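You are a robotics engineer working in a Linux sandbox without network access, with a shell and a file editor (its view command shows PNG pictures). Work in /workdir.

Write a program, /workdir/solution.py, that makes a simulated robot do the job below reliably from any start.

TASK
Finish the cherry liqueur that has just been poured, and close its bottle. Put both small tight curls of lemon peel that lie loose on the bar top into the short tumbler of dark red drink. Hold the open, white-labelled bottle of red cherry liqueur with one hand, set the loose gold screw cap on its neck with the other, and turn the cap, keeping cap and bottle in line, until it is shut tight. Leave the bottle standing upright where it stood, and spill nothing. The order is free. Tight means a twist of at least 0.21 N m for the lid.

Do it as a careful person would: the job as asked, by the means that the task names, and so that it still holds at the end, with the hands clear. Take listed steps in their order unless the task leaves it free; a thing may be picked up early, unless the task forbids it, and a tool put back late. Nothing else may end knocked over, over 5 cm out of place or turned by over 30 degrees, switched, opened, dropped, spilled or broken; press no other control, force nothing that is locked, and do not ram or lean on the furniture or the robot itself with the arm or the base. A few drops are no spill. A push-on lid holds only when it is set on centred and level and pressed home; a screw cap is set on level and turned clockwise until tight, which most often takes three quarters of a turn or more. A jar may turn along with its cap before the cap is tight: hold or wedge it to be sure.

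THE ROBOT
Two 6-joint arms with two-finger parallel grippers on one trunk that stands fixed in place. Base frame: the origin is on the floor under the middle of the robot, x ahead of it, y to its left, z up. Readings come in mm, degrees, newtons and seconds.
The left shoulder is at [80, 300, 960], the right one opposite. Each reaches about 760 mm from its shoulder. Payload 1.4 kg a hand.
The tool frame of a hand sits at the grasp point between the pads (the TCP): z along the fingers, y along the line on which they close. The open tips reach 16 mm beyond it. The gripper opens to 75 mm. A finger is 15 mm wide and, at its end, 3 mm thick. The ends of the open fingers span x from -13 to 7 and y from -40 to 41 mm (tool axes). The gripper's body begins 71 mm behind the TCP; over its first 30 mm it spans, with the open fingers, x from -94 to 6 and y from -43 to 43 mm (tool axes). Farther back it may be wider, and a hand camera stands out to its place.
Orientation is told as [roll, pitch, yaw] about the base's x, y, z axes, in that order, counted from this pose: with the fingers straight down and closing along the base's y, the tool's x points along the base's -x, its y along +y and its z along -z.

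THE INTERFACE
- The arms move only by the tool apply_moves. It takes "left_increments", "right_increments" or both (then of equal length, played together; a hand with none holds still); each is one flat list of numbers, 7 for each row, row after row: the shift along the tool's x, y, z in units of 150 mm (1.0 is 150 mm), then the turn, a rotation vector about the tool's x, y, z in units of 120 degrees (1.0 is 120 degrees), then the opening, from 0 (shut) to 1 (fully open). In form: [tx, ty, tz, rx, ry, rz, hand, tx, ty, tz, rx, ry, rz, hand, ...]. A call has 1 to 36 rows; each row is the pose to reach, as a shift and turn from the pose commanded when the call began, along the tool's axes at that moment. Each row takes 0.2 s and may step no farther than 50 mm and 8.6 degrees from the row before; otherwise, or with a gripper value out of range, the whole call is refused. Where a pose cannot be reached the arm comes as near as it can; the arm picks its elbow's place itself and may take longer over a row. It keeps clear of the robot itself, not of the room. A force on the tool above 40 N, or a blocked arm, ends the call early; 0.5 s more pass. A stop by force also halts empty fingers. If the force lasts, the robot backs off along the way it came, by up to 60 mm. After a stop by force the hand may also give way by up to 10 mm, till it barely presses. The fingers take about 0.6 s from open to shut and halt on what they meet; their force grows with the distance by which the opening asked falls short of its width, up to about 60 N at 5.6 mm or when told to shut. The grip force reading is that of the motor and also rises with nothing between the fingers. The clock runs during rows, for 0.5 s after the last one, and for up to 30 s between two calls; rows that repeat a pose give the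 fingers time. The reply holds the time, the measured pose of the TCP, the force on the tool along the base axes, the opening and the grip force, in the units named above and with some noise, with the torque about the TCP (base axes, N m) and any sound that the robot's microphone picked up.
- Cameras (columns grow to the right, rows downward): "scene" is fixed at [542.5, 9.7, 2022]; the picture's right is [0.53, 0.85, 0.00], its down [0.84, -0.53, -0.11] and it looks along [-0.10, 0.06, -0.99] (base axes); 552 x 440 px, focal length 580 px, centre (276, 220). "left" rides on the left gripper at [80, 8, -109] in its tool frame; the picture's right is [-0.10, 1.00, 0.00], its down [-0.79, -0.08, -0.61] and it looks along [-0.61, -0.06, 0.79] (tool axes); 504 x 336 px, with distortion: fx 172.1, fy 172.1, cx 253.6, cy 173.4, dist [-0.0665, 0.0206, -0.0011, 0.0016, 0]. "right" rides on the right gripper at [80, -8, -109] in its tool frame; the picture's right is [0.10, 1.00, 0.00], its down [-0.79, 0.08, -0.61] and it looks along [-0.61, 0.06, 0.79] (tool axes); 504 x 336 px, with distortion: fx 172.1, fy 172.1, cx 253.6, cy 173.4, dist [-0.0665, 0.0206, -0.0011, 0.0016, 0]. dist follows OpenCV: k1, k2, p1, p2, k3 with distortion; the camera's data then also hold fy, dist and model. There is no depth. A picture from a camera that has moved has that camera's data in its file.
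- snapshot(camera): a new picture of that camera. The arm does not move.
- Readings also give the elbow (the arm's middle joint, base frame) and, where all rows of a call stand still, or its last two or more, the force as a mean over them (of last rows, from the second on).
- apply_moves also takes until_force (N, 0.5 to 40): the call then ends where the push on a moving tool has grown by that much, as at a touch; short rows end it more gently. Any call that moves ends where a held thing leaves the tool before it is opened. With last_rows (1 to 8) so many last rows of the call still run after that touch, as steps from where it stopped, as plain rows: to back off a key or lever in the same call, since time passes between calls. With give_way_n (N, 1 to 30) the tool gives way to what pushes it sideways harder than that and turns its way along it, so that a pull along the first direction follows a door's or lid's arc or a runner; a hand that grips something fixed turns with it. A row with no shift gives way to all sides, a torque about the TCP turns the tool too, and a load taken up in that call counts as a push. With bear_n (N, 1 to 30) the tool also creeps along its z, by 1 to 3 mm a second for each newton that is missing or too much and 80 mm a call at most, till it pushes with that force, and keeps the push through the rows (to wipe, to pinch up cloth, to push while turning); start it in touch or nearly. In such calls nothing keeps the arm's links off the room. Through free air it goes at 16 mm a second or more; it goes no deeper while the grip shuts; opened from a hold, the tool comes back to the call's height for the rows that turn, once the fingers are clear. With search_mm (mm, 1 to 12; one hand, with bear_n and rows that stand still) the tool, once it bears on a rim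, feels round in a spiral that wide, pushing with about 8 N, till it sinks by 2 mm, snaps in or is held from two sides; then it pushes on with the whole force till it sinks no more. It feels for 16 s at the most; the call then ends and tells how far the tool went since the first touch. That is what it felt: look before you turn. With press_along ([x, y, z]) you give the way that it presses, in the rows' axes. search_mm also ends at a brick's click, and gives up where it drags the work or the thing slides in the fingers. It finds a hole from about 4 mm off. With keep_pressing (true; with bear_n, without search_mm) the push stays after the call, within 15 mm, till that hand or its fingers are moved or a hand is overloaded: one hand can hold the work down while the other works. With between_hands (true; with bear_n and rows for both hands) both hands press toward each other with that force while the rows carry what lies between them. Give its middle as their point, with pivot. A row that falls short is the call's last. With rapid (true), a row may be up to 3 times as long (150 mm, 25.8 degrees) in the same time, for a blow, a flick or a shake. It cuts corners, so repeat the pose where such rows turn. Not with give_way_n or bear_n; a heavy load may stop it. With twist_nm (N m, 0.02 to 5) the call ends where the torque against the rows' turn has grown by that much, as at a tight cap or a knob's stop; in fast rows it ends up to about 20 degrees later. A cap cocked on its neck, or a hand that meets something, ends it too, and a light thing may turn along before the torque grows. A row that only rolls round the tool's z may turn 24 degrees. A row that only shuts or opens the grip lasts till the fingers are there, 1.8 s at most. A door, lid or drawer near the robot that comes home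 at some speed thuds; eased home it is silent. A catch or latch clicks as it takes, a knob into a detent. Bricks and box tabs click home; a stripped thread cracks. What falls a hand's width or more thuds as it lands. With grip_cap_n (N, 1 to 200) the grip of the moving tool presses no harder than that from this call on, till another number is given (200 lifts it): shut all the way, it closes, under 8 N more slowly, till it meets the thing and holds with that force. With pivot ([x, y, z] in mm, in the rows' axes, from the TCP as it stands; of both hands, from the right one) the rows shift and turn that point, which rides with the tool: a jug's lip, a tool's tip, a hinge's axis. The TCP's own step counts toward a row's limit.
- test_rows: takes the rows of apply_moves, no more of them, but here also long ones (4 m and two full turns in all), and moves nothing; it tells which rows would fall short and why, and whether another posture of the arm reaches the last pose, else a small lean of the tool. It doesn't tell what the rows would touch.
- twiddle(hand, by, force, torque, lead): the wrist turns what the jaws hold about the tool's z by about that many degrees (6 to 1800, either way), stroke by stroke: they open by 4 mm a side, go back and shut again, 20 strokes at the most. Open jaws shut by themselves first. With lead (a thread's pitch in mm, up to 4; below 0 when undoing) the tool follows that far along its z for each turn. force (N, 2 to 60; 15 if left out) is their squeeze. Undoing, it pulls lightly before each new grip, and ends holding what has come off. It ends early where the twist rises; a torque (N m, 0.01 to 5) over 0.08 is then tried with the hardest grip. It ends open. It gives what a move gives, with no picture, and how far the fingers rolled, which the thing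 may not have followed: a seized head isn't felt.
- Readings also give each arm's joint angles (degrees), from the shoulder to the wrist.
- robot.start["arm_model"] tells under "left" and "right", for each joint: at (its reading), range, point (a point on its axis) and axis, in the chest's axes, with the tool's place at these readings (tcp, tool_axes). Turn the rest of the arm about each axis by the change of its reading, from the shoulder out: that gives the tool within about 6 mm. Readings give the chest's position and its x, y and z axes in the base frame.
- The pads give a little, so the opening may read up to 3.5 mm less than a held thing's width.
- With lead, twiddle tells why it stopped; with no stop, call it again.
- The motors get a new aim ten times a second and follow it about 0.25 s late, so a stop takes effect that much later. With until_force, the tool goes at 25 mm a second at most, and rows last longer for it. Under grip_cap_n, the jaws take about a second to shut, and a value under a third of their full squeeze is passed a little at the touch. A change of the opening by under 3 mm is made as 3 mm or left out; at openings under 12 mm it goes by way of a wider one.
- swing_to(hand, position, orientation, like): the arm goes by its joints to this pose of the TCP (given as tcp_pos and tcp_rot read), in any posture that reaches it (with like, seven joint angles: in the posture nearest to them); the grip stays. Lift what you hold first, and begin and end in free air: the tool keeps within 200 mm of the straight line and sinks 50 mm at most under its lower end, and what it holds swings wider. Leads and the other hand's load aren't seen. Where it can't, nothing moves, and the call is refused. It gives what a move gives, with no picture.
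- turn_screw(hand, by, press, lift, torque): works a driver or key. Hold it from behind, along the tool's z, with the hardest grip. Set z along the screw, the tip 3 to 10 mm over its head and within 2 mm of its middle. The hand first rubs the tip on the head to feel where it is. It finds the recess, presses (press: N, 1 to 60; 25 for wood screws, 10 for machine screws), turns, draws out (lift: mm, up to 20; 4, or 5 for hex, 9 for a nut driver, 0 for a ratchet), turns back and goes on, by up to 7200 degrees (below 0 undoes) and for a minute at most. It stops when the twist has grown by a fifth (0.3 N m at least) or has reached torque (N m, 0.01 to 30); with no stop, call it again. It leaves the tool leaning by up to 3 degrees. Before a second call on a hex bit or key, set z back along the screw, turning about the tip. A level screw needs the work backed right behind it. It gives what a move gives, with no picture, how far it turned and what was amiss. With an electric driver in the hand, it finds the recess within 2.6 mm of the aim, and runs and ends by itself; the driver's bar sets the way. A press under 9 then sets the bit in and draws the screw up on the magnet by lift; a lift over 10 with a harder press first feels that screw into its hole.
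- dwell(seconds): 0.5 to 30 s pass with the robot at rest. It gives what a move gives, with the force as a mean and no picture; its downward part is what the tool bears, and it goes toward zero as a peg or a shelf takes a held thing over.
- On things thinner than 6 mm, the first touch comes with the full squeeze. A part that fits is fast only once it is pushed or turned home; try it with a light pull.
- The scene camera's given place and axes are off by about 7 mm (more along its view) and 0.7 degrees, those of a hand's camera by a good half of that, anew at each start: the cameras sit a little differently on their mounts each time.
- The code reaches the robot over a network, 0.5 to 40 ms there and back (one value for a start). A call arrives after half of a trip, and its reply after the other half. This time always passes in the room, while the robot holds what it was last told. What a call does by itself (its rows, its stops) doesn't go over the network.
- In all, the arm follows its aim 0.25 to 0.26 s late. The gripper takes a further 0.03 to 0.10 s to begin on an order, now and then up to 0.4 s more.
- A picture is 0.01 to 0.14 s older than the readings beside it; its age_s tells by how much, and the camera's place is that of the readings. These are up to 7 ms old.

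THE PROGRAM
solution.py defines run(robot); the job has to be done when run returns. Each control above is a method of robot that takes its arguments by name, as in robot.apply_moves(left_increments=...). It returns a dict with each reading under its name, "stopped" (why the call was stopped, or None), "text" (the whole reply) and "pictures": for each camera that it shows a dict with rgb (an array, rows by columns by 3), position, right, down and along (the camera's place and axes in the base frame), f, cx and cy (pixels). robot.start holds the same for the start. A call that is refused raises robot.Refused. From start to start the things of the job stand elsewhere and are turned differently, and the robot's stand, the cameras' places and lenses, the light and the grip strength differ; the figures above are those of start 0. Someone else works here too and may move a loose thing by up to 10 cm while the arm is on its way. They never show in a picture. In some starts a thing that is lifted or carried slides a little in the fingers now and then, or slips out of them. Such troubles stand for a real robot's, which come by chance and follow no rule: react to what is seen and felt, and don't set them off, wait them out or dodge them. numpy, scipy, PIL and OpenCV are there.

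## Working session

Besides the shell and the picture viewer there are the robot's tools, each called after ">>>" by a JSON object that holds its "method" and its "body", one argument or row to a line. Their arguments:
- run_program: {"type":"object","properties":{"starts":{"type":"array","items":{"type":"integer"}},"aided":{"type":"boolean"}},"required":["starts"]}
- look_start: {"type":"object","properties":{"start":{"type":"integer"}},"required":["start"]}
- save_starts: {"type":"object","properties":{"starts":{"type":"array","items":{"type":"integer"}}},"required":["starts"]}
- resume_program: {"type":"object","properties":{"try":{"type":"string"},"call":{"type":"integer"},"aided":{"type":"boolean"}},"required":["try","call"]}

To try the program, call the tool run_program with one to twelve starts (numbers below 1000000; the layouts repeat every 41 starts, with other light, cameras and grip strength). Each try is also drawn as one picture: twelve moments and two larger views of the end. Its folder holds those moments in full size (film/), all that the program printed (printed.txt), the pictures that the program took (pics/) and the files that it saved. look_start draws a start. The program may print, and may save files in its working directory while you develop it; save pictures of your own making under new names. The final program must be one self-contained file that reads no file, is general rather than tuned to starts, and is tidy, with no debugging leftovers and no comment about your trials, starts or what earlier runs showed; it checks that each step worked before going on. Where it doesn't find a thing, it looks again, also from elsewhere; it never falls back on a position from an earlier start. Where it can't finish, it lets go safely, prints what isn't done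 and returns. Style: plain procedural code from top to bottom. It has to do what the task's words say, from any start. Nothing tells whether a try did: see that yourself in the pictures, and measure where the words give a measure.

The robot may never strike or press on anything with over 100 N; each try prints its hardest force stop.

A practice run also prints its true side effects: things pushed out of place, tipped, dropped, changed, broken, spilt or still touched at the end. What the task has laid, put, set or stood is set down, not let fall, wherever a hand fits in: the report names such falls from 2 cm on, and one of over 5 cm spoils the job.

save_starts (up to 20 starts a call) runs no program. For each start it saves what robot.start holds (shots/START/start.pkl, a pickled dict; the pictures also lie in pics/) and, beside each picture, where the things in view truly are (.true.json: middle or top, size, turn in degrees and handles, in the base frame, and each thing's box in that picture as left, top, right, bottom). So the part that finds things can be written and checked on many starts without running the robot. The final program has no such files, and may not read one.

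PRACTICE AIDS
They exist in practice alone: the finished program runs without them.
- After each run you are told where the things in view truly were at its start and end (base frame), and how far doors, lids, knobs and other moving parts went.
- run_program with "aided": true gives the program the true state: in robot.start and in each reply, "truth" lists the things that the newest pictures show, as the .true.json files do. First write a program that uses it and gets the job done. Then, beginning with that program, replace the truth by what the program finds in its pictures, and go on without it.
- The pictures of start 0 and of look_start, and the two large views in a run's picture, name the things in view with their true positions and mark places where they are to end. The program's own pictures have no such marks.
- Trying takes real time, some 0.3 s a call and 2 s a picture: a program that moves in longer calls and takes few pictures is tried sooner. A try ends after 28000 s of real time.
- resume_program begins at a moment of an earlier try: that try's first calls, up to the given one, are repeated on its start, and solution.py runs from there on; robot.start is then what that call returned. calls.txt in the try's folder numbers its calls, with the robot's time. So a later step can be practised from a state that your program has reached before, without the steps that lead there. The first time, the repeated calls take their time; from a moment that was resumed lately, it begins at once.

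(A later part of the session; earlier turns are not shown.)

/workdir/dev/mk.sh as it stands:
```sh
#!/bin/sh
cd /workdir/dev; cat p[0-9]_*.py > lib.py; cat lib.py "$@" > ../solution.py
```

```bash
cd /workdir/dev; cat p8*.py p9*.py
```

```text
# ------------------------------------------------------------ picking, placing

def move(hand, path, step=40.0):
    stopped = follow(hand, path, step)
    require(not stopped, f"the {hand} hand was stopped: {stopped}")


def come_near(plan):
    """Go to the start of a planned approach."""
    require(plan is not NO_PLAN, "no way was found for the hand")
    world["last_goal"] = plan["hand"], plan["path"][-1]
    require(travel(plan["hand"], plan["path"][0]), f"the {plan['hand']} hand did not get through")


def reach(plan):
    """Follow a planned approach and settle at its end."""
    come_near(plan)
    hand = plan["hand"]
    arms[hand]["way_out"] = tool_pose(hand, plan["path"][0])[0]
    move(hand, plan["path"], step=12)
    require(not settle(hand, plan["path"][-1]), f"the {hand} hand met something")


def withdraw(hand):
    """Take the hand back out of the place where it has been working."""
    goal, arms[hand]["way_out"] = arms[hand]["way_out"], None
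    if goal is not None:
        path = straight(hand, goal)
        if len(path):
            follow(hand, path, step=15)


def leave_neck(hand):
    """Open the fingers that hold the neck, or the cap on it, and draw them back where there is most room."""
    release(hand, NECK_OPENING)
    place, axes = tool_pose(hand, aimed_joints(hand))
    slopes = np.array([0.0, 25, 50, 75])
    goals = place - 65 * (turn(2, heading(axes[:, 2])) @ turn(1, slopes))[..., 0]
    paths = solve_joints(hand, np.linspace(place, goals, 5, axis=1)[:, 1:], axes)
    best, _ = choose(hand, paths, 0.02 * slopes, NECK_OPENING, -50, 30)
    arms[hand]["way_out"] = goals[best or 0]
    withdraw(hand)


def width(hand):
    return world["reply"][hand + "_gripper_width"]


def holds(hand):
    """Whether the fingers are as far apart as their load should keep them."""
    _, least, most = GRIPS[arms[hand]["load"].split()[0]]
    return least < width(hand) < most


def grasp(hand, name, force=None):
    arms[hand]["load"] = name
    set_grip(hand, 0, force or GRIPS[name.split()[0]][0])
    require(holds(hand), f"the fingers missed the {name}")


def release(hand, opening):
    set_grip(hand, opening)
    arms[hand]["load"] = arms[hand]["source"] = None


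def pick(hand, name, planner):
    """Grip a curl or the cap as planner(place) finds best, going by a last look from close by."""
    plan = planner(world["things"][name])
    require(plan is not NO_PLAN, f"the {name} is out of reach")
    set_grip(hand, plan["opening"])
    if plan["pitch"] < 60:
        come_near(plan)
    else:
        goal = plan_look(hand, name, plan["yaw"])
        require(goal is not None and travel(hand, goal), f"there is no room to look at the {name}")
    place = locate(name, take_view(hand))
    require(place is not None, f"the {name} is no longer where it was")
    places, axes = tool_pose(hand, plan["path"])
    path = solve_joints(hand, places + place - world["things"][name], axes)
    world["things"][name] = place
    if in_range(hand, path).all():
        plan = {**plan, "path": path}
    else:
        plan = cheapest([planner(place), {**plan, "cost": 1000}])
    reach(plan)
    grasp(hand, name)
    arms[hand]["source"] = plan, world["things"].pop(name)


def check_hold(hand):
    require(holds(hand), f"the {arms[hand]['load']} slipped out of the fingers")


def lift_load(hand):
    withdraw(hand)
    check_hold(hand)


def set_down(hand, spot, opening):
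    check_hold(hand)
    world["things"][arms[hand]["load"]] = spot
    release(hand, opening)
    withdraw(hand)


def put(plan, spot):
    reach(plan)
    set_down(plan["hand"], spot, plan["opening"])


def relay(plan, name):
    """Move a small thing to the planned spot, where it is easier to take."""
    hand = plan["hand"]
    park(OTHER[hand])
    if name == "cap":
        pick(hand, name, lambda place: plan_pinch(hand, name, place, [plan["pitch"]]))
        lift_load(hand)
        put(plan_pinch(hand, name, plan["spot"], [plan["pitch"]]), plan["spot"])
    else:
        pick(hand, name, lambda place: plan_curl_pinch(hand, name, place))
        lift_load(hand)
        put(plan_pinch(hand, name, plan["spot"]), plan["spot"])


def let_go():
    """Put back what the hands still carry, open them and draw them out of the work."""
    for hand in sorted(HANDS, key=lambda hand: arms[hand]["load"] == "bottle"):
        arm = arms[hand]
        source, arm["source"] = arm["source"], None
        if source and holds(hand):
            withdraw(hand)
            put(*source)
        elif arm["load"] and true_pose(hand)[0][2] > BAR_Z + 150:
            leave_neck(hand)
        else:
            if arm["load"]:
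                release(hand, CURL_OPENING)
            withdraw(hand)


# ------------------------------------------------------------------ the curls

def loose_curls():
    return [name for name in world["things"] if name.startswith("curl")]


def plan_curl(name):
    """The pinch on a curl by a hand that also reaches the tumbler, or else a move to a better spot."""
    releases = {hand: plan_release(hand, 34, ignore=(OTHER[hand],))["cost"] for hand in HANDS}

    def best_pinch(place):
        pinches = [plan_curl_pinch(hand, name, place, ignore=(OTHER[hand],))
                   for hand in HANDS if releases[hand] < np.inf]
        return cheapest([{**pinch, "cost": pinch["cost"] + releases[pinch["hand"]]}
                         for pinch in pinches if pinch is not NO_PLAN])

    direct = best_pinch(world["things"][name])
    return direct if direct is not NO_PLAN else plan_relay(name, (60, 110), best_pinch)


def rake(name):
    """Roll a curl nearer under the shut fingers, stroke by stroke, till it can be pinched well."""
    plan = cheapest([plan_rake(hand, name) for hand in HANDS])
    require(plan is not NO_PLAN, "a curl is out of reach")
    hand = plan["hand"]
    park(OTHER[hand])
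    set_grip(hand, 0, GRIPS["curl"][0])
    for _ in range(MOST_STROKES):
        come_near(plan_rake(hand, name))
        world["curl_axes"][name], place = fit_curl([take_view(hand)], world["things"][name])
        require(length(place - world["things"][name]) < 45, "the curl is no longer where it was")
        world["things"][name] = place
        if plan_curl_pinch(hand, name, place)["cost"] < 30:
            break
        plan = plan_rake(hand, name)
        require(plan is not NO_PLAN, "a curl is out of reach")
        start, axes = tool_pose(hand, plan["path"][-1])
        above = solve_joints(hand, start + 11 * UP, axes)
        reach({**plan, "path": [*plan["path"][:-1], above]})
        rolled = (start + axes @ FINGERTIP - place) @ direction(plan["yaw"]) - 4
        end = start - rolled * (direction(plan["yaw"]) + axes[:, 2])
        stroke = np.vstack([np.linspace(start + 9 * UP, start - 4 * UP, 7), np.linspace(start - 4 * UP, end + UP, 20)])
        arms[hand]["way_out"] = end + 35 * UP
        move(hand, solve_joints(hand, stroke, axes) + aimed_joints(hand) - above + rocking(np.full(27, 0.3)))
        withdraw(hand)
        world["things"][name] = place - rolled * direction(plan["yaw"])


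def drag(hand, name):
    """Draw the pinched curl to where it can be taken across its axis, and let go. Tells whether there was a way."""
    plan = plan_drag(*arms[hand]["source"], world["curl_axes"][name])
    if plan is NO_PLAN:
        return False
    world["drags"] += 1
    path = spaced(hand, np.vstack([aimed_joints(hand), plan["path"]]), 8)
    move(hand, path + rocking(np.full(len(path), 0.5)))
    end, axes = tool_pose(hand, path[-1])
    arms[hand]["way_out"] = end + 50 * UP
    shake(hand, solve_joints(hand, end - DRAG_LIFT * UP, axes))
    world["curl_axes"][name] = plan["axis"]
    set_down(hand, plan["spot"], CURL_OPENING)
    return True


def add_curl(hand, name):
    """Lower a curl into the tumbler; if it is only held by its ends, first bring it round for a better grip."""
    park(OTHER[hand])
    pick(hand, name, lambda place: plan_curl_pinch(hand, name, place))
    if width(hand) > 2 * CURL_RADIUS + 2 and world["drags"] < MOST_DRAGS and drag(hand, name):
        return
    lift_load(hand)
    plan = plan_release(hand, width(hand) + 10)
    come_near(plan)
    confirm("tumbler", OTHER[hand])
    check_hold(hand)
    world["curls_added"] += 1
    reach(plan)
    release(hand, plan["opening"])
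    shake(hand, aimed_joints(hand))
    withdraw(hand)


def add_curls():
    require(loose_curls(), "a curl is not in sight")
    while loose_curls():
        plan = cheapest([{**plan_curl(name), "name": name} for name in loose_curls()])
        if plan["cost"] == np.inf:
            return rake(plan["name"])
        if "spot" in plan:
            return relay(plan, plan["name"])
        add_curl(plan["hand"], plan["name"])


# ----------------------------------------------------------------- the bottle

def take_neck(plan):
    require(plan is not NO_PLAN, "the bottle cannot be held")
    hand = plan["hand"]
    park(OTHER[hand])
    set_grip(hand, NECK_OPENING)
    come_near(plan)
    confirm("bottle", OTHER[hand])
    reach(plan)
    grasp(hand, "bottle")


def carry_bottle(spot, twist):
    """Lift the bottle a little and stand it on spot, turned by about twist.

    The soft arm is aimed as much higher as the weight pulls it down. It must not come
    to rest so far from its aim, so the whole way is one call.
    """
    start = world["things"]["bottle"]
    plan = cheapest([plan_carry(hand, spot, twist) for hand in HANDS])
    take_neck(plan)
    hand = plan["hand"]
    if world["home"] is None:
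        world["home"] = start
    rows = np.arange(1, 35)
    borne = np.clip(np.minimum(rows, 34 - rows) / 6, 0, 1)
    share = np.clip((rows - 7) / 19, 0, 1)
    yaws = plan["yaw"] + share * (plan["end_yaw"] - plan["yaw"])
    line = carry_line(hand, carry_way(start, spot, plan["bulge"], share), yaws,
                      plan["pitch"] + CARRY_TILT * borne, CARRY_LIFT * borne)
    trim = aimed_joints(hand) - plan["path"][-1]
    first_yaw = true_yaw(hand)
    stopped = follow(hand, line + trim + sag(hand, line, BOTTLE_WEIGHT * borne[:, None]) + rocking(0.5 * borne), 45)
    world["bottle_turn"] += true_yaw(hand) - first_yaw
    require(holds(hand) and not stopped, "the bottle slipped in the fingers")
    shake(hand, aimed_joints(hand))
    world["things"]["bottle"] = spot
    leave_neck(hand)


def return_bottle():
    carry_bottle(world["home"], -world["bottle_turn"])


# -------------------------------------------------------------------- the cap

def cap_middle(hand):
    place, axes = true_pose(hand)
    return place + axes @ CAP_POINT


def cap_height(hand):
    return cap_middle(hand)[2] - BAR_Z


def seek_neck(hand, neck, yaw, pitch, aside):
    """Rest the cap on the rim, off its middle, and feel round in a spiral. Tells whether it sank over the neck."""
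    def pose(place, height):
        joints = turning_poses(hand, place, yaw, pitch, height)
        return joints + trim - sag(hand, joints, CAP_PRESS)

    start = neck + aside * direction(yaw)
    above = turning_poses(hand, start, yaw, pitch, HOVER_HEIGHT)
    require(not settle(hand, above), "the cap met something")
    trim = aimed_joints(hand) - above
    way_down = np.linspace(above + trim, pose(start, RIM_HEIGHT), 22)
    move(hand, np.vstack([way_down, way_down[[-1] * 6]]) + rocking(np.full(28, 0.6)))
    rim = cap_height(hand)
    for part in np.arange(1, 181).reshape(-1, 12) / 36:
        spiral = neck + (3.6 * np.sqrt(part) + 1.2 * part)[:, None] * direction(560 * part ** 0.75)
        move(hand, pose(spiral, rim) + rocking(np.ones(12)))
        if cap_height(hand) < rim - 3:
            for _ in range(2):
                shake(hand, pose(cap_middle(hand), rim - 10))
            if cap_height(hand) < rim - 10:
                return True
    return False


def lift_cap(hand, yaw, pitch):
    """Raise the cap straight off the neck. Tells whether it came; the thread may have caught it."""
    place, height = cap_middle(hand), cap_height(hand)
    for _ in range(2):
        shake(hand, turning_poses(hand, place, yaw, pitch, height + 30))
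    return cap_height(hand) > height + 15


def seat_cap(hand, neck, yaw, pitch):
    """Set the cap on the neck, and return the neck's place as felt."""
    seated = any(seek_neck(hand, neck, yaw, pitch, aside) or not lift_cap(hand, yaw, pitch) for aside in (8, -8))
    require(seated, "the cap did not find the neck")
    check_hold(hand)
    arms[hand]["source"] = None
    return at_height(cap_middle(hand), 0)


def twist_between(turner):
    """The clockwise twist that the turner puts on the cap and the other hand bears."""
    reply = world["reply"]
    return (reply[turner + "_moment"][2] - reply[OTHER[turner] + "_moment"][2]) / 2


def tighten_cap(hand, neck, yaws, pitch):
    """Turn the cap stroke by stroke, till it has withstood the full twist in two grips running."""
    def pose(yaw, height):
        return turning_poses(hand, neck, yaw, pitch, height)

    free, tight_grips, turned = [], 0, 0.0
    while tight_grips < 2:
        require(turned < 1000, "the cap turns without getting tight")
        release(hand, CAP_OPENING - 8)
        move(hand, pose(np.linspace(true_yaw(hand), yaws[0], 8), SEATED_HEIGHT))
        settle(hand, pose(yaws[0], SEATED_HEIGHT - 1))
        trim = aimed_joints(hand) - pose(yaws[0], SEATED_HEIGHT - 1)
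        grasp(hand, "cap", force=200)
        hard = 0
        for yaw in np.arange(yaws[0] - 10, yaws[-1] - 1, -10):
            move(hand, pose(np.linspace(yaw + 10, yaw, 4)[1:], SEATED_HEIGHT - 4) + trim)
            require(holds(hand) and holds(OTHER[hand]), "a hand lost its hold")
            turned += 10
            if len(free) < 6:
                free.append(twist_between(hand))
            twist = twist_between(hand) - np.median(free)
            hard = hard + 1 + (twist > 1.4 * TIGHT_TWIST) if twist > TIGHT_TWIST else 0
            if hard >= 2:
                break
        tight_grips = tight_grips + 1 if hard >= 2 else 0
    world["tight"] = True


def screw_cap_on(station):
    """Hold the bottle where it stands, and with the other hand set the cap on and screw it down."""
    turner, holder, pitch = station["turner"], OTHER[station["turner"]], station["pitch"]
    take_neck(station["hold"])
    neck, yaws = station["place"], station["yaws"]
    if "cap" in world["things"]:
        pick(turner, "cap", lambda place: plan_side_grip(turner, place, pitch))
        lift_load(turner)
        yaw, slope = grid(yaws, (60, 30, 10))
        plan = plan_approach(turner, at_height(neck, HOVER_HEIGHT), CAP_POINT, (yaw, pitch, 0, slope),
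                             0.05 * np.abs(yaw - bearing(turner, neck)) - 0.04 * slope, 32, 5, 12, distance=50.0)
        reach(plan)
        check_hold(turner)
        neck = seat_cap(turner, neck, plan["yaw"], pitch)
    else:
        yaw, slope = grid(yaws, (60, 30, 10))
        set_grip(turner, CAP_OPENING)
        reach(plan_approach(turner, at_height(neck, SEATED_HEIGHT), CAP_POINT, (yaw, pitch, 0, slope),
                            0.1 * np.abs(yaw - np.median(yaws)), CAP_OPENING, 3, 10))
    tighten_cap(turner, neck, yaws, pitch)
    leave_neck(turner)
    leave_neck(holder)


def close_bottle():
    require("cap" in world["things"] or world["capped"], "the cap is not in sight")
    station = plan_capping()
    require(station is not NO_PLAN, "no way was found to cap the bottle")
    if station["place"] is not world["things"]["bottle"]:
        return carry_bottle(station["place"], 0)
    fetch = plan_cap_fetch(station)
    if "spot" in fetch:
        relay(fetch, "cap")
    screw_cap_on(station)


# -------------------------------------------------------------------- the job

def look_round():
    for hand in HANDS:
        park(hand)
        set_grip(hand, FULL_OPENING)
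    views = survey()
    if not world["calibrated"]:
        learn_cameras(views)
    find_things(views)


def undone():
    """The steps that are still to do by the last look round, each with what is amiss."""
    steps = {}
    if loose_curls() or world["curls_added"] < 2 or not world["afloat"]:
        steps[add_curls] = "the curls are not both in the drink"
    if not (world["capped"] and world["tight"]):
        steps[close_bottle] = "the cap is not on tight"
    if world["home"] is not None and length(world["things"]["bottle"] - world["home"]) > 20:
        steps[return_bottle] = "the bottle is not back in its place"
    return steps


def attempt(step):
    """Run a step and tell whether it went through; if not, note the pose at which it failed."""
    world["last_goal"] = None
    try:
        step()
        return True
    except (RuntimeError, ValueError, world["robot"].Refused) as trouble:
        print("Trouble:", trouble)
        if world["last_goal"] is not None:
            hand, pose = world["last_goal"]
            arms[hand]["setbacks"].append(pose)
        return False


def run(robot):
    begin(robot)
    world["bar_heading"], world["bar_edge"] = find_bar(take_view("scene"))
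    for hand in HANDS:
        leave_start(hand)
    tried = []
    for _ in range(MOST_ROUNDS):
        if attempt(let_go) and attempt(look_round):
            steps = [step for step in undone() if tried.count(step) < MOST_TRIES]
            if not steps:
                break
            tried.append(steps[0])
            attempt(steps[0])
    attempt(let_go)
    print("Not done: " + "; ".join(undone().values()) if undone() else "Done.")
```

```bash
cd /workdir/dev; cat p4*.py p5*.py
```

```text
# --------------------------------------------------------------- calibration

def mounted(view, errors):
    """The view with its camera's errors applied; a hand's camera is told in the tool's axes."""
    place, axes = view["mount"]
    return {**view, "place": place + errors[9:12] @ axes,
            "axes": Rotation.from_rotvec(errors[12:], degrees=True).as_matrix() @ axes}


def camera_pose(view, errors):
    """Place and axes of a view's camera, given that camera's errors."""
    own = mounted(view, errors)
    place, axes = own["place"], own["axes"]
    if view["camera"] in HANDS:
        arm = arms[view["camera"]]
        joints = np.array([view["arms"][view["camera"]], arm["first_joints"]]) + errors[:6]
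        (tool, first), (frame, _) = tool_pose(view["camera"], joints)
        place, axes = arm["first_place"] + errors[6:9] + tool - first + frame @ place, axes @ frame.T
    return place, axes


def unhidden(view):
    """Mask of the pixels that the robot's arms do not cover."""
    mask = np.ones(view["shade"].shape, np.uint8)
    for hand in HANDS:
        joints = view["arms"][hand] + arms[hand]["offset"]
        place, axes, bulk = chain(hand, joints)
        fingers = finger_points(view["openings"][hand])
        body = np.column_stack(grid((-94, 6), (-45, 45), (-62, -101, -125)))
        for part in (fingers[fingers[:, 1] < 0], fingers[fingers[:, 1] > 0], body):
            outline = project(view, place + part @ axes.T)
            outline = outline[np.isfinite(outline).all(1)].astype(np.int32)
            if len(outline) > 2:
                cv2.fillConvexPoly(mask, cv2.convexHull(outline), 0)
        if hand != view["camera"]:
            centres = np.vstack([bulk, place + axes @ [-44, 0, -125]])
            for centre, pixel in zip(centres, project(view, centres)):
                if np.isfinite(pixel).all():
                    radius = 45 * view["lens"][0, 0] / ((centre - view["place"]) @ view["axes"][2])
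                    cv2.circle(mask, pixel.astype(int).tolist(), int(radius), 0, -1)
    return cv2.erode(mask, np.ones((9, 9))) > 0


def straight_edges(view):
    """For each straight edge in the view, the normal of its plane and its length in pixels."""
    grey = (255 * (view["rgb"].mean(-1) / 255) ** 0.7).astype(np.uint8)
    ends = cv2.createLineSegmentDetector(cv2.LSD_REFINE_STD).detect(grey)[0]
    ends = np.zeros((0, 2, 2)) if ends is None else ends.reshape(-1, 2, 2)
    sizes = length(ends[:, 0] - ends[:, 1])
    keep = (sizes > 14) & (sample(view["seen"].astype(np.float32), ends.mean(1)) > 0.9)
    if not keep.any():
        return np.zeros((0, 3)), np.zeros(0)
    normals = np.cross(camera_rays(view, ends[keep, 0]), camera_rays(view, ends[keep, 1]))
    return normals / length(normals)[:, None], sizes[keep]


def find_gripper(hand, views):
    """Where the open gripper's middle lies in the axes of its own camera."""
    view = mounted(views[0], ERROR_MEAN)
    shade = cv2.GaussianBlur(np.mean([view["shade"] for view in views], 0), (0, 0), 0.7)
    first, last, lighter = np.moveaxis(GRIPPER_EDGES * [1, SIDE[hand], 1], 1, 0)
    points = np.linspace(first, last, 8)
    best = np.zeros(3)
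    for step in (2.0, 0.7, 0.2):
        shifts = best + step * np.column_stack(grid(*[range(-7, 8)] * 3))
        light, dark = (values_at(view, shade, points + shifts[:, None, None] + side * lighter) for side in (0.9, -0.9))
        best = shifts[np.clip(light - dark, -0.6, 0.6).mean((1, 2)).argmax()]
    return view["axes"] @ (GRIPPER_MIDDLE + best - view["place"])


def calibrate(views, marks, limits):
    """Fit the cameras' errors, the bar's heading and the places of marks to the views.

    The room's straight edges run along, across or upright to the bar; marks are yellow things on it.
    limits are the outlier limits of the successive rounds. Returns the marks' places.
    """
    count = len(ERROR_SPREAD)
    state = np.concatenate([world["errors"][camera] for camera in CAMERAS]
                           + [[world["bar_heading"]], marks[:, :2].ravel()])
    shared = np.arange(3 * count, len(state))
    spread = np.concatenate([ERROR_SPREAD, ERROR_SPREAD, 1.8 * ERROR_SPREAD, np.full(len(shared), 500.0)])
    expected = np.concatenate([ERROR_MEAN, ERROR_MEAN, np.zeros(count), state[shared]])

    def misfit(view, values, pairing=None):
        place, axes = camera_pose(view, values[:count])
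        normals, sizes = view["edges"]
        slants = np.degrees(normals @ axes @ turn(2, values[count]))
        places = np.column_stack([values[count + 1:].reshape(-1, 2), marks[:, 2]])
        misses = project({**view, "place": place, "axes": axes}, places)[:, None] - view["blobs"][:, :2]
        if pairing is None:
            near = length(misses) * length(places - place)[:, None] / view["lens"][0, 0] < 25
            pairing = np.abs(slants).argmin(1), near & (near.sum(1, keepdims=True) == 1)
        slants = slants[np.arange(len(slants)), pairing[0]] / np.hypot(0.4, 16 / sizes)
        misses = [slants, misses[pairing[1]].ravel()]
        if view["camera"] in HANDS:
            own = mounted(view, values[:count])
            misses.append(own["axes"] @ (GRIPPER_MIDDLE - own["place"]) - arms[view["camera"]]["gripper"])
        return np.concatenate(misses), pairing

    for limit in limits:
        normal, pull = np.diag(spread ** -2), (expected - state) / spread ** 2
        for view in views:
            used = np.concatenate([count * CAMERAS.index(view["camera"]) + np.arange(count), shared])
            misses, pairing = misfit(view, state[used])
            slopes = np.nan_to_num([(misfit(view, state[used] + step, pairing)[0] - misses) / 0.01
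                                    for step in 0.01 * np.eye(len(used))])
            weighted = slopes / (1 + (misses / limit) ** 2) ** 2
            normal[np.ix_(used, used)] += weighted @ slopes.T
            pull[used] -= weighted @ misses
        state = state + np.linalg.solve(normal, pull)

    world["errors"] = dict(zip(CAMERAS, state[:3 * count].reshape(3, count)))
    world["bar_heading"] = state[3 * count]
    for hand, arm in arms.items():
        arm["offset"] = world["errors"][hand][:6]
        arm["shift"] = arm["shift"] + (arm["first_place"] + world["errors"][hand][6:9]
                                       - tool_pose(hand, arm["first_joints"] + arm["offset"])[0])
    for view in views:
        view["place"], view["axes"] = camera_pose(view, world["errors"][view["camera"]])
    return np.column_stack([state[shared[1:]].reshape(-1, 2), marks[:, 2]])


# ------------------------------------------------------------ finding things

def on_plane(view, pixels, height):
    """Where the rays through pixels meet the level at this height over the bar."""
    rays = camera_rays(view, pixels) @ view["axes"]
    return view["place"] + rays * (BAR_Z + height - view["place"][2]) / np.minimum(rays[:, 2:], -1e-3)


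def yellow_mask(view):
    """Yellow and golden pixels, with the white glints next to them."""
    red, green, blue = np.moveaxis(cv2.GaussianBlur(view["rgb"], (0, 0), 0.6), -1, 0)
    yellow = np.minimum(red, 1.25 * green) - blue
    mask = (yellow > 0.2 * red + 7) & (green > 0.66 * red)
    mask &= yellow > 0.25 * cv2.dilate(yellow, np.ones((5, 5)))
    ground = cv2.medianBlur(green.astype(np.uint8), 31).astype(np.float32)
    glint = (green > 1.6 * ground + 20) & (yellow > -5) & (cv2.dilate(mask.astype(np.uint8), np.ones((7, 7))) > 0)
    return cv2.morphologyEx((mask | glint).astype(np.uint8), cv2.MORPH_CLOSE, np.ones((3, 3)))


def yellow_blobs(view):
    """Middle column and row, and size in pixels, of each yellow patch that is wholly in sight."""
    count, labels = cv2.connectedComponents(cv2.dilate(view["yellow"], None))
    hidden = np.pad(~view["seen"][1:-1, 1:-1], 1, constant_values=True)
    blobs = []
    for label in np.setdiff1d(np.arange(1, count), labels[hidden]):
        pixels = np.argwhere((labels == label) & (view["yellow"] > 0))[:, ::-1].astype(np.float32)
        if len(pixels) > 6:
            middle, sides, _ = cv2.minAreaRect(pixels)
            blobs.append([*middle, max(sides) + 1])
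    return np.reshape(blobs, (-1, 3))


def nearest_blob(view, place, height):
    """The place on the bar under the view's yellow patch that lies nearest to place."""
    require(len(view["blobs"]), "nothing yellow is in sight")
    spots = at_height(on_plane(view, view["blobs"][:, :2], height), 0)
    return spots[length(spots - place).argmin()]


def in_sight(view, points):
    return sample(view["seen"].astype(np.float32), project(view, points)) > 0.9


def behind_bottle(view, places, margin):
    """Whether the bottle stands within margin of the line from the camera to each of places."""
    line = at_height(places, 12)[..., None, :]
    line = line + np.linspace(0, 1, 30)[:, None] ** 1.5 * (view["place"] - line)
    return thing_distance("bottle", world["things"]["bottle"], line).min(-1) < margin


def in_glass(view, pixel):
    """Whether a pixel shows the bottle or the drink, once their places are known."""
    if "tumbler" not in world["things"]:
        return False
    afloat = length((on_plane(view, pixel, DRINK_HEIGHT)[0] - world["things"]["tumbler"])[:2]) < 40
    return afloat or behind_bottle(view, on_plane(view, pixel, 12)[0], 0)


def yellow_things(views, tolerance=9.0):
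    """Places of the small yellow things on the dark strip, each with the views that show it."""
    origins, rays, owners = [], [], []
    for index, view in enumerate(views):
        for blob in view["blobs"]:
            offset = on_plane(view, blob[:2], 9)[0] - view["place"]
            size = blob[2] * (offset @ view["axes"][2]) / view["lens"][0, 0]
            on_strip = -15 < depth_on_bar(view["place"] + offset) < STRIP_DEPTH + 30
            if on_strip and 11 < size < 62 and not in_glass(view, blob[:2]):
                origins.append(view["place"])
                rays.append(offset)
                owners.append(index)
    origins, rays, owners = np.reshape(origins, (-1, 3)), np.reshape(rays, (-1, 3)), np.array(owners)
    found = []
    while len(rays):
        ranges = length(rays)
        across = (np.eye(3) - rays[:, :, None] * rays[:, None] / ranges[:, None, None] ** 2)
        across = across / np.minimum(tolerance * (0.7 + ranges / 1000), 1.5 * tolerance)[:, None, None]

        def support(place):
            return length(np.einsum("nij,nj->ni", across, place - origins)) < 1

        place = max(origins + rays, key=lambda guess: support(guess).sum())
        for _ in range(3):
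            near = support(place)
            misses = np.einsum("nij,nj->ni", across[near], origins[near] - place)
            place = place + np.append(np.linalg.lstsq(across[near, :, :2].reshape(-1, 2), misses.ravel())[0], 0)
        found.append((place, np.unique(owners[near])))
        origins, rays, owners = origins[~near], rays[~near], owners[~near]
    return found


def ring(view, places, radius, height, angles):
    """Points round each of places, at angles from the side that faces the camera."""
    facing = heading(view["place"] - places)
    return at_height(places, height)[..., None, :] + radius * direction(facing[..., None] + np.asarray(angles))


def cap_likeness(place, views):
    """How much of a cap's outline the yellow thing at place fills; a curl fills about half."""
    shares = []
    for view in views:
        points = np.vstack([ring(view, place, 13, 21, np.arange(0, 360, 30)),
                            ring(view, place, 14, 9, np.arange(-75, 76, 25))])
        shares.append(np.nanmean(np.append(values_at(view, view["yellow"].astype(np.float32), points), 0)))
    return np.median(shares)


def cap_on_neck(views, bottle):
    """Whether most views show gold at the top of the bottle."""
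    shares = []
    for view in views:
        points = np.vstack([ring(view, bottle, 15, height, np.arange(-60, 61, 20)) for height in (241, 247, 253)])
        if in_sight(view, points).all():
            shares.append(values_at(view, view["yellow"].astype(np.float32), points).mean())
    return bool(shares) and np.median(shares) > 0.3


def peel_afloat(views, tumbler):
    """Whether a view shows yellow on the drink."""
    points = around(at_height(tumbler, DRINK_HEIGHT + 2), 3, 7)
    shares = [values_at(view, view["yellow"].astype(np.float32), points).mean() for view in views
              if in_sight(view, points).all() and not behind_bottle(view, tumbler, 35)]
    return max(shares, default=0) > 0.1


def fit_curl(views, place):
    """Heading of the axis of the curl near place, and its middle as the first view shows it."""
    along, across = grid(np.linspace(-1, 1, 25), (-1, 0, 1))
    winding = np.radians(-260 * along)
    ribbon = np.column_stack([12.5 * along + 2.5 * across * (1 - 0.4 * along ** 2),
                              7 * np.sin(winding), CURL_RADIUS + 7 * np.cos(winding)])
    angles = np.arange(0, 180, 5.0)
    ribbons = ribbon @ np.swapaxes(turn(2, angles), 1, 2)
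    middles, scores = [], []
    for view in views:
        spot = nearest_blob(view, place, CURL_RADIUS)
        middles.append(around(spot, 1, 5))
        yellow = cv2.GaussianBlur(view["yellow"].astype(np.float32), (0, 0), 0.8)
        scores.append(np.nan_to_num(values_at(view, yellow, middles[-1][:, None, None] + ribbons)).mean(-1))
    best = np.sum(np.max(scores, 1), 0).argmax()
    return angles[best], middles[0][scores[0][:, best].argmax()]


def fit_cap(view, place):
    """Where the cap's outline best fits the yellow patch near place."""
    spots = around(nearest_blob(view, place, CAP_HEIGHT / 2), 0.5, 14)
    yellow = cv2.GaussianBlur(view["yellow"].astype(np.float32), (0, 0), 1.0)

    def share(margin):
        top = ring(view, spots, CAP_RADIUS + margin, CAP_HEIGHT + 0.7 * margin, np.arange(90, 271, 15))
        foot = ring(view, spots, CAP_RADIUS + margin, -0.7 * margin, np.arange(-90, 91, 15))
        return np.nan_to_num(values_at(view, yellow, np.concatenate([top, foot], 1))).mean(1)

    return spots[(share(-1) - share(1)).argmax()]


def band_score(name, view, places):
    """How well the view shows the bottle's red foot or the tumbler's dark drink at places; NaN if hidden."""
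    if name == "bottle":
        image, radius, height, under = view["redness"], 35.0, 9, (44, 0)
    else:
        image, radius, height, under = view["darkness"], 34.0, 20, (40, 5)
    arc = np.arange(-60, 61, 20)
    inside = values_at(view, image, ring(view, places, radius - 1, height, arc))
    flanks = values_at(view, image, ring(view, places, radius - 3, height, (-70, 70)))
    ahead = values_at(view, image, ring(view, places, *under, arc))
    beside = values_at(view, image, ring(view, places, radius + 7, height, (-80, 80)))
    front = np.clip((inside - ahead) / 0.25, -1, 1).mean(-1)
    sides = np.clip((flanks - beside) / 0.25, -1, 1)
    score = (front + np.minimum(front, sides.min(-1)) + 0.5 * np.minimum(front, sides.max(-1))) / 2.5
    if name == "bottle":
        return score
    strip = values_at(view, image, strip_places(30, STRIP_DEPTH - 15))
    darker = np.median(inside, -1) - np.median(np.append(strip[np.isfinite(strip)], 0))
    return np.where(behind_bottle(view, places, 12), np.nan, np.minimum(score, 0.5 + darker / 0.3))


def outline_strengths(name, view, places):
    """Strength of the picture's edges along the outline of the thing at places; NaN where hidden."""
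    def side(profile, heights, angle):
        return np.concatenate([ring(view, places, np.interp(h, *profile.T), h, [angle]) for h in heights], -2)

    if name == "bottle":
        steps = [side(BOTTLE_PROFILE, np.linspace(5, 110, 12), angle) for angle in (-83, 83)]
        steps.append(ring(view, places, 35, 3, np.arange(-75, 76, 15)))
        ridges = []
    else:
        steps = [ring(view, places, 33, DRINK_HEIGHT, np.arange(0, 360, 20)),
                 ring(view, places, 33, 14.5, np.arange(-60, 61, 15))]
        ridges = [side(TUMBLER_PROFILE, np.linspace(30, 88, 8), angle) for angle in (-83, 83)]
        ridges.append(ring(view, places, 38.5, TUMBLER_HEIGHT, np.arange(0, 360, 15)))
    strengths = []
    for index, line in enumerate(steps + ridges):
        pixels = project(view, line)
        along = np.gradient(pixels, axis=-2)
        normal = 1.2 * along[..., ::-1] * [1, -1] / (length(along)[..., None] + 1e-6)
        before, on, after = (sample(view["tones"], pixels + k * normal) for k in (-1, 0, 1))
        contrast = length(after - before) if index < len(steps) else length(2 * on - before - after)
        strengths.append(np.minimum(contrast / 0.5, 1))
    return np.concatenate(strengths, -1)


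def around(place, step, count):
    """A square of places about place."""
    return place + step * np.column_stack(grid(range(-count, count + 1), range(-count, count + 1), [0]))


def glass_evidence(name, views, place):
    """How much the views speak for the bottle or tumbler being at place; under 0, against it."""
    evidence = 0.0
    for view in views:
        spots = around(place, 2, 3)
        strengths, band = outline_strengths(name, view, spots), band_score(name, view, spots)
        seen = np.isfinite(strengths).mean()
        if seen > 0.4 and np.isfinite(band).all():
            scores = 2 * np.nansum(strengths, -1) / np.isfinite(strengths).sum(-1) + np.clip(band, 0, 1)
            evidence += seen * (scores.max() - GLASS_SCORE[name])
    return evidence


def find_glass(name, views, places):
    """The likeliest place of the bottle or tumbler, searched from places."""
    def band(spots):
        scores = np.array([band_score(name, view, spots) for view in views])
        return np.nansum(np.maximum(scores, -0.1), 0) / np.maximum(np.isfinite(scores).sum(0), 0.4 * len(views))

    def fit(spots):
        outlines = np.nan_to_num([outline_strengths(name, view, spots) for view in views], nan=0.15)
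        return band(spots) + 2 * outlines.mean((0, 2)) - unlikely(spots)

    def unlikely(spots):
        return 0.01 * np.clip(depth_on_bar(spots) - STRIP_DEPTH - 10, 0, 30)

    spots = places[np.argsort(unlikely(places) - band(places))[:60]]
    for step in (1.5, 0.4):
        spots = around(spots[fit(spots).argmax()], step, 5)
    return spots[fit(spots).argmax()]


def strip_places(step=7.0, deepest=STRIP_DEPTH + 55):
    normal = direction(world["bar_heading"])
    depth, across = grid(np.arange(25, deepest, step), np.arange(-650, 750, step))
    return BAR_Z * UP + (world["bar_edge"] + depth)[:, None] * normal + across[:, None] * np.cross(UP, normal)


def prepare(view):
    """Add to a view what the searches look at."""
    view["seen"] = unhidden(view)
    view["edges"] = straight_edges(view)
    view["yellow"] = yellow_mask(view)
    view["blobs"] = yellow_blobs(view)
    rgb = np.where(view["seen"][..., None], view["rgb"], np.nan).astype(np.float32)
    view["tones"] = np.log(rgb + 12)
    view["darkness"] = -view["tones"].mean(-1)
    red, green, blue = np.moveaxis(view["tones"], -1, 0)
    view["redness"] = red - green - np.maximum(green - blue, 0)
```

```bash
cd /workdir/dev; sh mk.sh; python3 lint.py; cp -r /workdir/dev/p[0-9]_*.py /tmp/ 2>/dev/null; mkdir -p v068; cp p[0-9]_*.py v068/; md5sum ../solution.py; ls /workdir; ls /workdir/* -d | head; cat d.sh; cat dbg.py
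```

```text
unused function run
undefined set()
long [] lines 1784
e9c07e4f91ec632275f594b1a878353f  ../solution.py
dev
pics
runs
shots
solution.py
start0
summ.py
summ2.py
/workdir/dev
/workdir/pics
/workdir/runs
/workdir/shots
/workdir/solution.py
/workdir/start0
/workdir/summ.py
/workdir/summ2.py
grep -v -E "turn|settle|survey$|near [a-z]|confirm|held [cb]|released|in tumbler|TRUTH cap .* 1012" ../runs/$1/detail.txt | cut -c1-${2:-170}


# ======== DEBUG
import pickle, time
np.set_printoptions(suppress=True, precision=1, linewidth=220)
NAMES = {'liqueur bottle': 'bottle', 'tumbler': 'tumbler', 'lid': 'cap', 'lemon twist': 'curl'}
LOG = []; CALLS = [0]; LAST = {}; DETAIL = open('detail.txt', 'w')
def say(*a): print(f"[{CALLS[0]} {world['reply']['clock']:.0f}]", *a, file=DETAIL, flush=True)
plain_print = print
SAID = set()
def print(*a, **k):
    if 'file' in k or str(a) not in SAID: plain_print(*a, **k)
    SAID.add(str(a))
    if 'file' not in k: say(*a)
def truths(r):
    T = {}
    for x in r.get('truth', []):
        if x['name'] in NAMES: T.setdefault(NAMES[x['name']], []).append(np.array(x['centre'] + [x['yaw'], x['tilt']]))
    return T
def truth_now(camera='scene'): return truths(world['robot'].snapshot(camera=camera))
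class Counting:
    def __init__(s, robot): s.robot = robot; s.start = robot.start; s.Refused = robot.Refused; s.last = None
    def apply_moves(s, **k): CALLS[0] += 1; return s.robot.apply_moves(**k)
    def dwell(s, **k): CALLS[0] += 1; return s.robot.dwell(**k)
    def snapshot(s, **k):
        CALLS[0] += 1; s.last = s.robot.snapshot(**k)
        for n, L in truths(s.last).items():
            for t in L:
                old = LAST.setdefault(n, [])
                if not old or min(length((t - o)[:3]) + 0.5 * abs(t[4] - o[4]) for o in old) > 5:
                    say('   TRUTH', n, t); old.append(t)
        return s.last
def keep(view, **k):
    v = {a: b for a, b in view.items() if a in ('camera', 'lens', 'distortion', 'place', 'axes', 'arms', 'openings', 'mount')}
    v['rgb'] = view['rgb'].astype(np.uint8)
    v['state'] = pickle.dumps((arms, {a: b for a, b in world.items() if a not in ('robot', 'reply')}))
    v.update(k, call=CALLS[0])
    with open('log.pkl', 'ab') as f: pickle.dump(v, f)
plain_view = take_view
def take_view(camera):
    import sys
    if sys._getframe(1).f_code.co_name in ('pick', 'rake'): world['tag'] = 'near'
    v = plain_view(camera); v['truth'] = truths(world['robot'].last); keep(v, tag=world.get('tag', ''), truth=v['truth']); return v
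def tagged(f, tag):
    def g(*a, **k):
        world['tag'] = tag(*a); say(world['tag'])
        try: return f(*a, **k)
        finally: world['tag'] = ''
    return g
survey = tagged(survey, lambda *a: 'survey'); confirm = tagged(confirm, lambda n, w: 'confirm ' + n)
note = tagged(lambda hand, tag: take_view(hand), lambda h, t: t)
def nearest(name, p):
    T = LAST.get(name.split()[0], [])
    return (p - min(T[-9:], key=lambda t: length((t[:3] - p)[:2]))[:3])[:2] if T and p is not None else p
plain_locate = locate
def locate(name, view, *a):
    p = plain_locate(name, view, *a); say('  locate', name, view['camera'], 'err', nearest(name, p), 'old', nearest(name, world['things'][name])); return p
plain_find = find_things
def find_things(views):
    plain_find(views); say('  found', {n: nearest(n, p).round().tolist() for n, p in world['things'].items()}, 'capped', world['capped'])
plain_evidence = glass_evidence
def glass_evidence(name, views, place):
    if len(views) <= 3: say('  evidence', name, ['%.2f' % plain_evidence(name, [v], place) for v in views])
    return plain_evidence(name, views, place)
plain_grasp = grasp
def grasp(hand, name, **k):
    try: plain_grasp(hand, name, **k)
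    finally: say('  grasp', name, hand, 'w', width(hand), 'F', world['reply'][hand + '_gripper_force'], 'tcp', true_pose(hand)[0])
plain_follow = follow
def follow(hand, path, step=40.0, **options):
    r = plain_follow(hand, path, step, **options)
    if r: say('  STOP', hand, r[:70], 'F', world['reply'][hand + '_force'], 'q', read_joints(hand))
    return r
plain_settle = settle; plain_shake = shake; ERRS = []
def shake(hand, joints):
    r = plain_shake(hand, joints); ERRS.append((joints, true_joints(hand))); return r
def settle(hand, joints, *a):
    ERRS.clear(); r = plain_settle(hand, joints, *a); g = tool_pose(hand, joints)[0]
    say('    settle', hand, 'q', joints.round(), *[tool_pose(hand, q)[0] - g for _, q in ERRS])
    with open('settle.pkl', 'ab') as f: pickle.dump((hand, joints, list(ERRS)), f)
    return r
plain_seat = seat_cap
def seat_cap(hand, neck, *a):
    note(hand, 'hover'); c = CALLS[0]; n = plain_seat(hand, neck, *a); say('  seated', CALLS[0] - c, 'calls, shift', n - neck, 'height', cap_middle(hand)[2] - 920); note(hand, 'seated'); return n
plain_seek = seek_neck
def seek_neck(hand, neck, *a):
    c = CALLS[0]; ok = plain_seek(hand, neck, *a); say('  seek', ok, CALLS[0] - c, 'height', cap_height(hand)); return ok
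plain_twist = twist_between
def twist_between(hand):
    r = world['reply']; say('    turn', 'yaw %.0f' % true_yaw(hand), 'M %.2f %.2f' % (r[hand + '_moment'][2], r[OTHER[hand] + '_moment'][2]), width(hand), cap_middle(hand)); return plain_twist(hand)
plain_drag = drag
def drag(hand, name):
    ok = plain_drag(hand, name); say('  drag', ok, world['things'].get(name), world['curl_axes'][name]); return ok
plain_run = run
def run(robot): plain_run(Counting(robot))
def resume(robot, run, call):
    f = open(f'/workdir/runs/{run}/log.pkl', 'rb')
    while True:
        v = pickle.load(f)
        if v['call'] == call: break
    a, w = pickle.loads(v['state']); arms.update(a); world.update(w, robot=Counting(robot)); CALLS[0] = call; world['reply'] = world['robot'].dwell(seconds=0.5)
```

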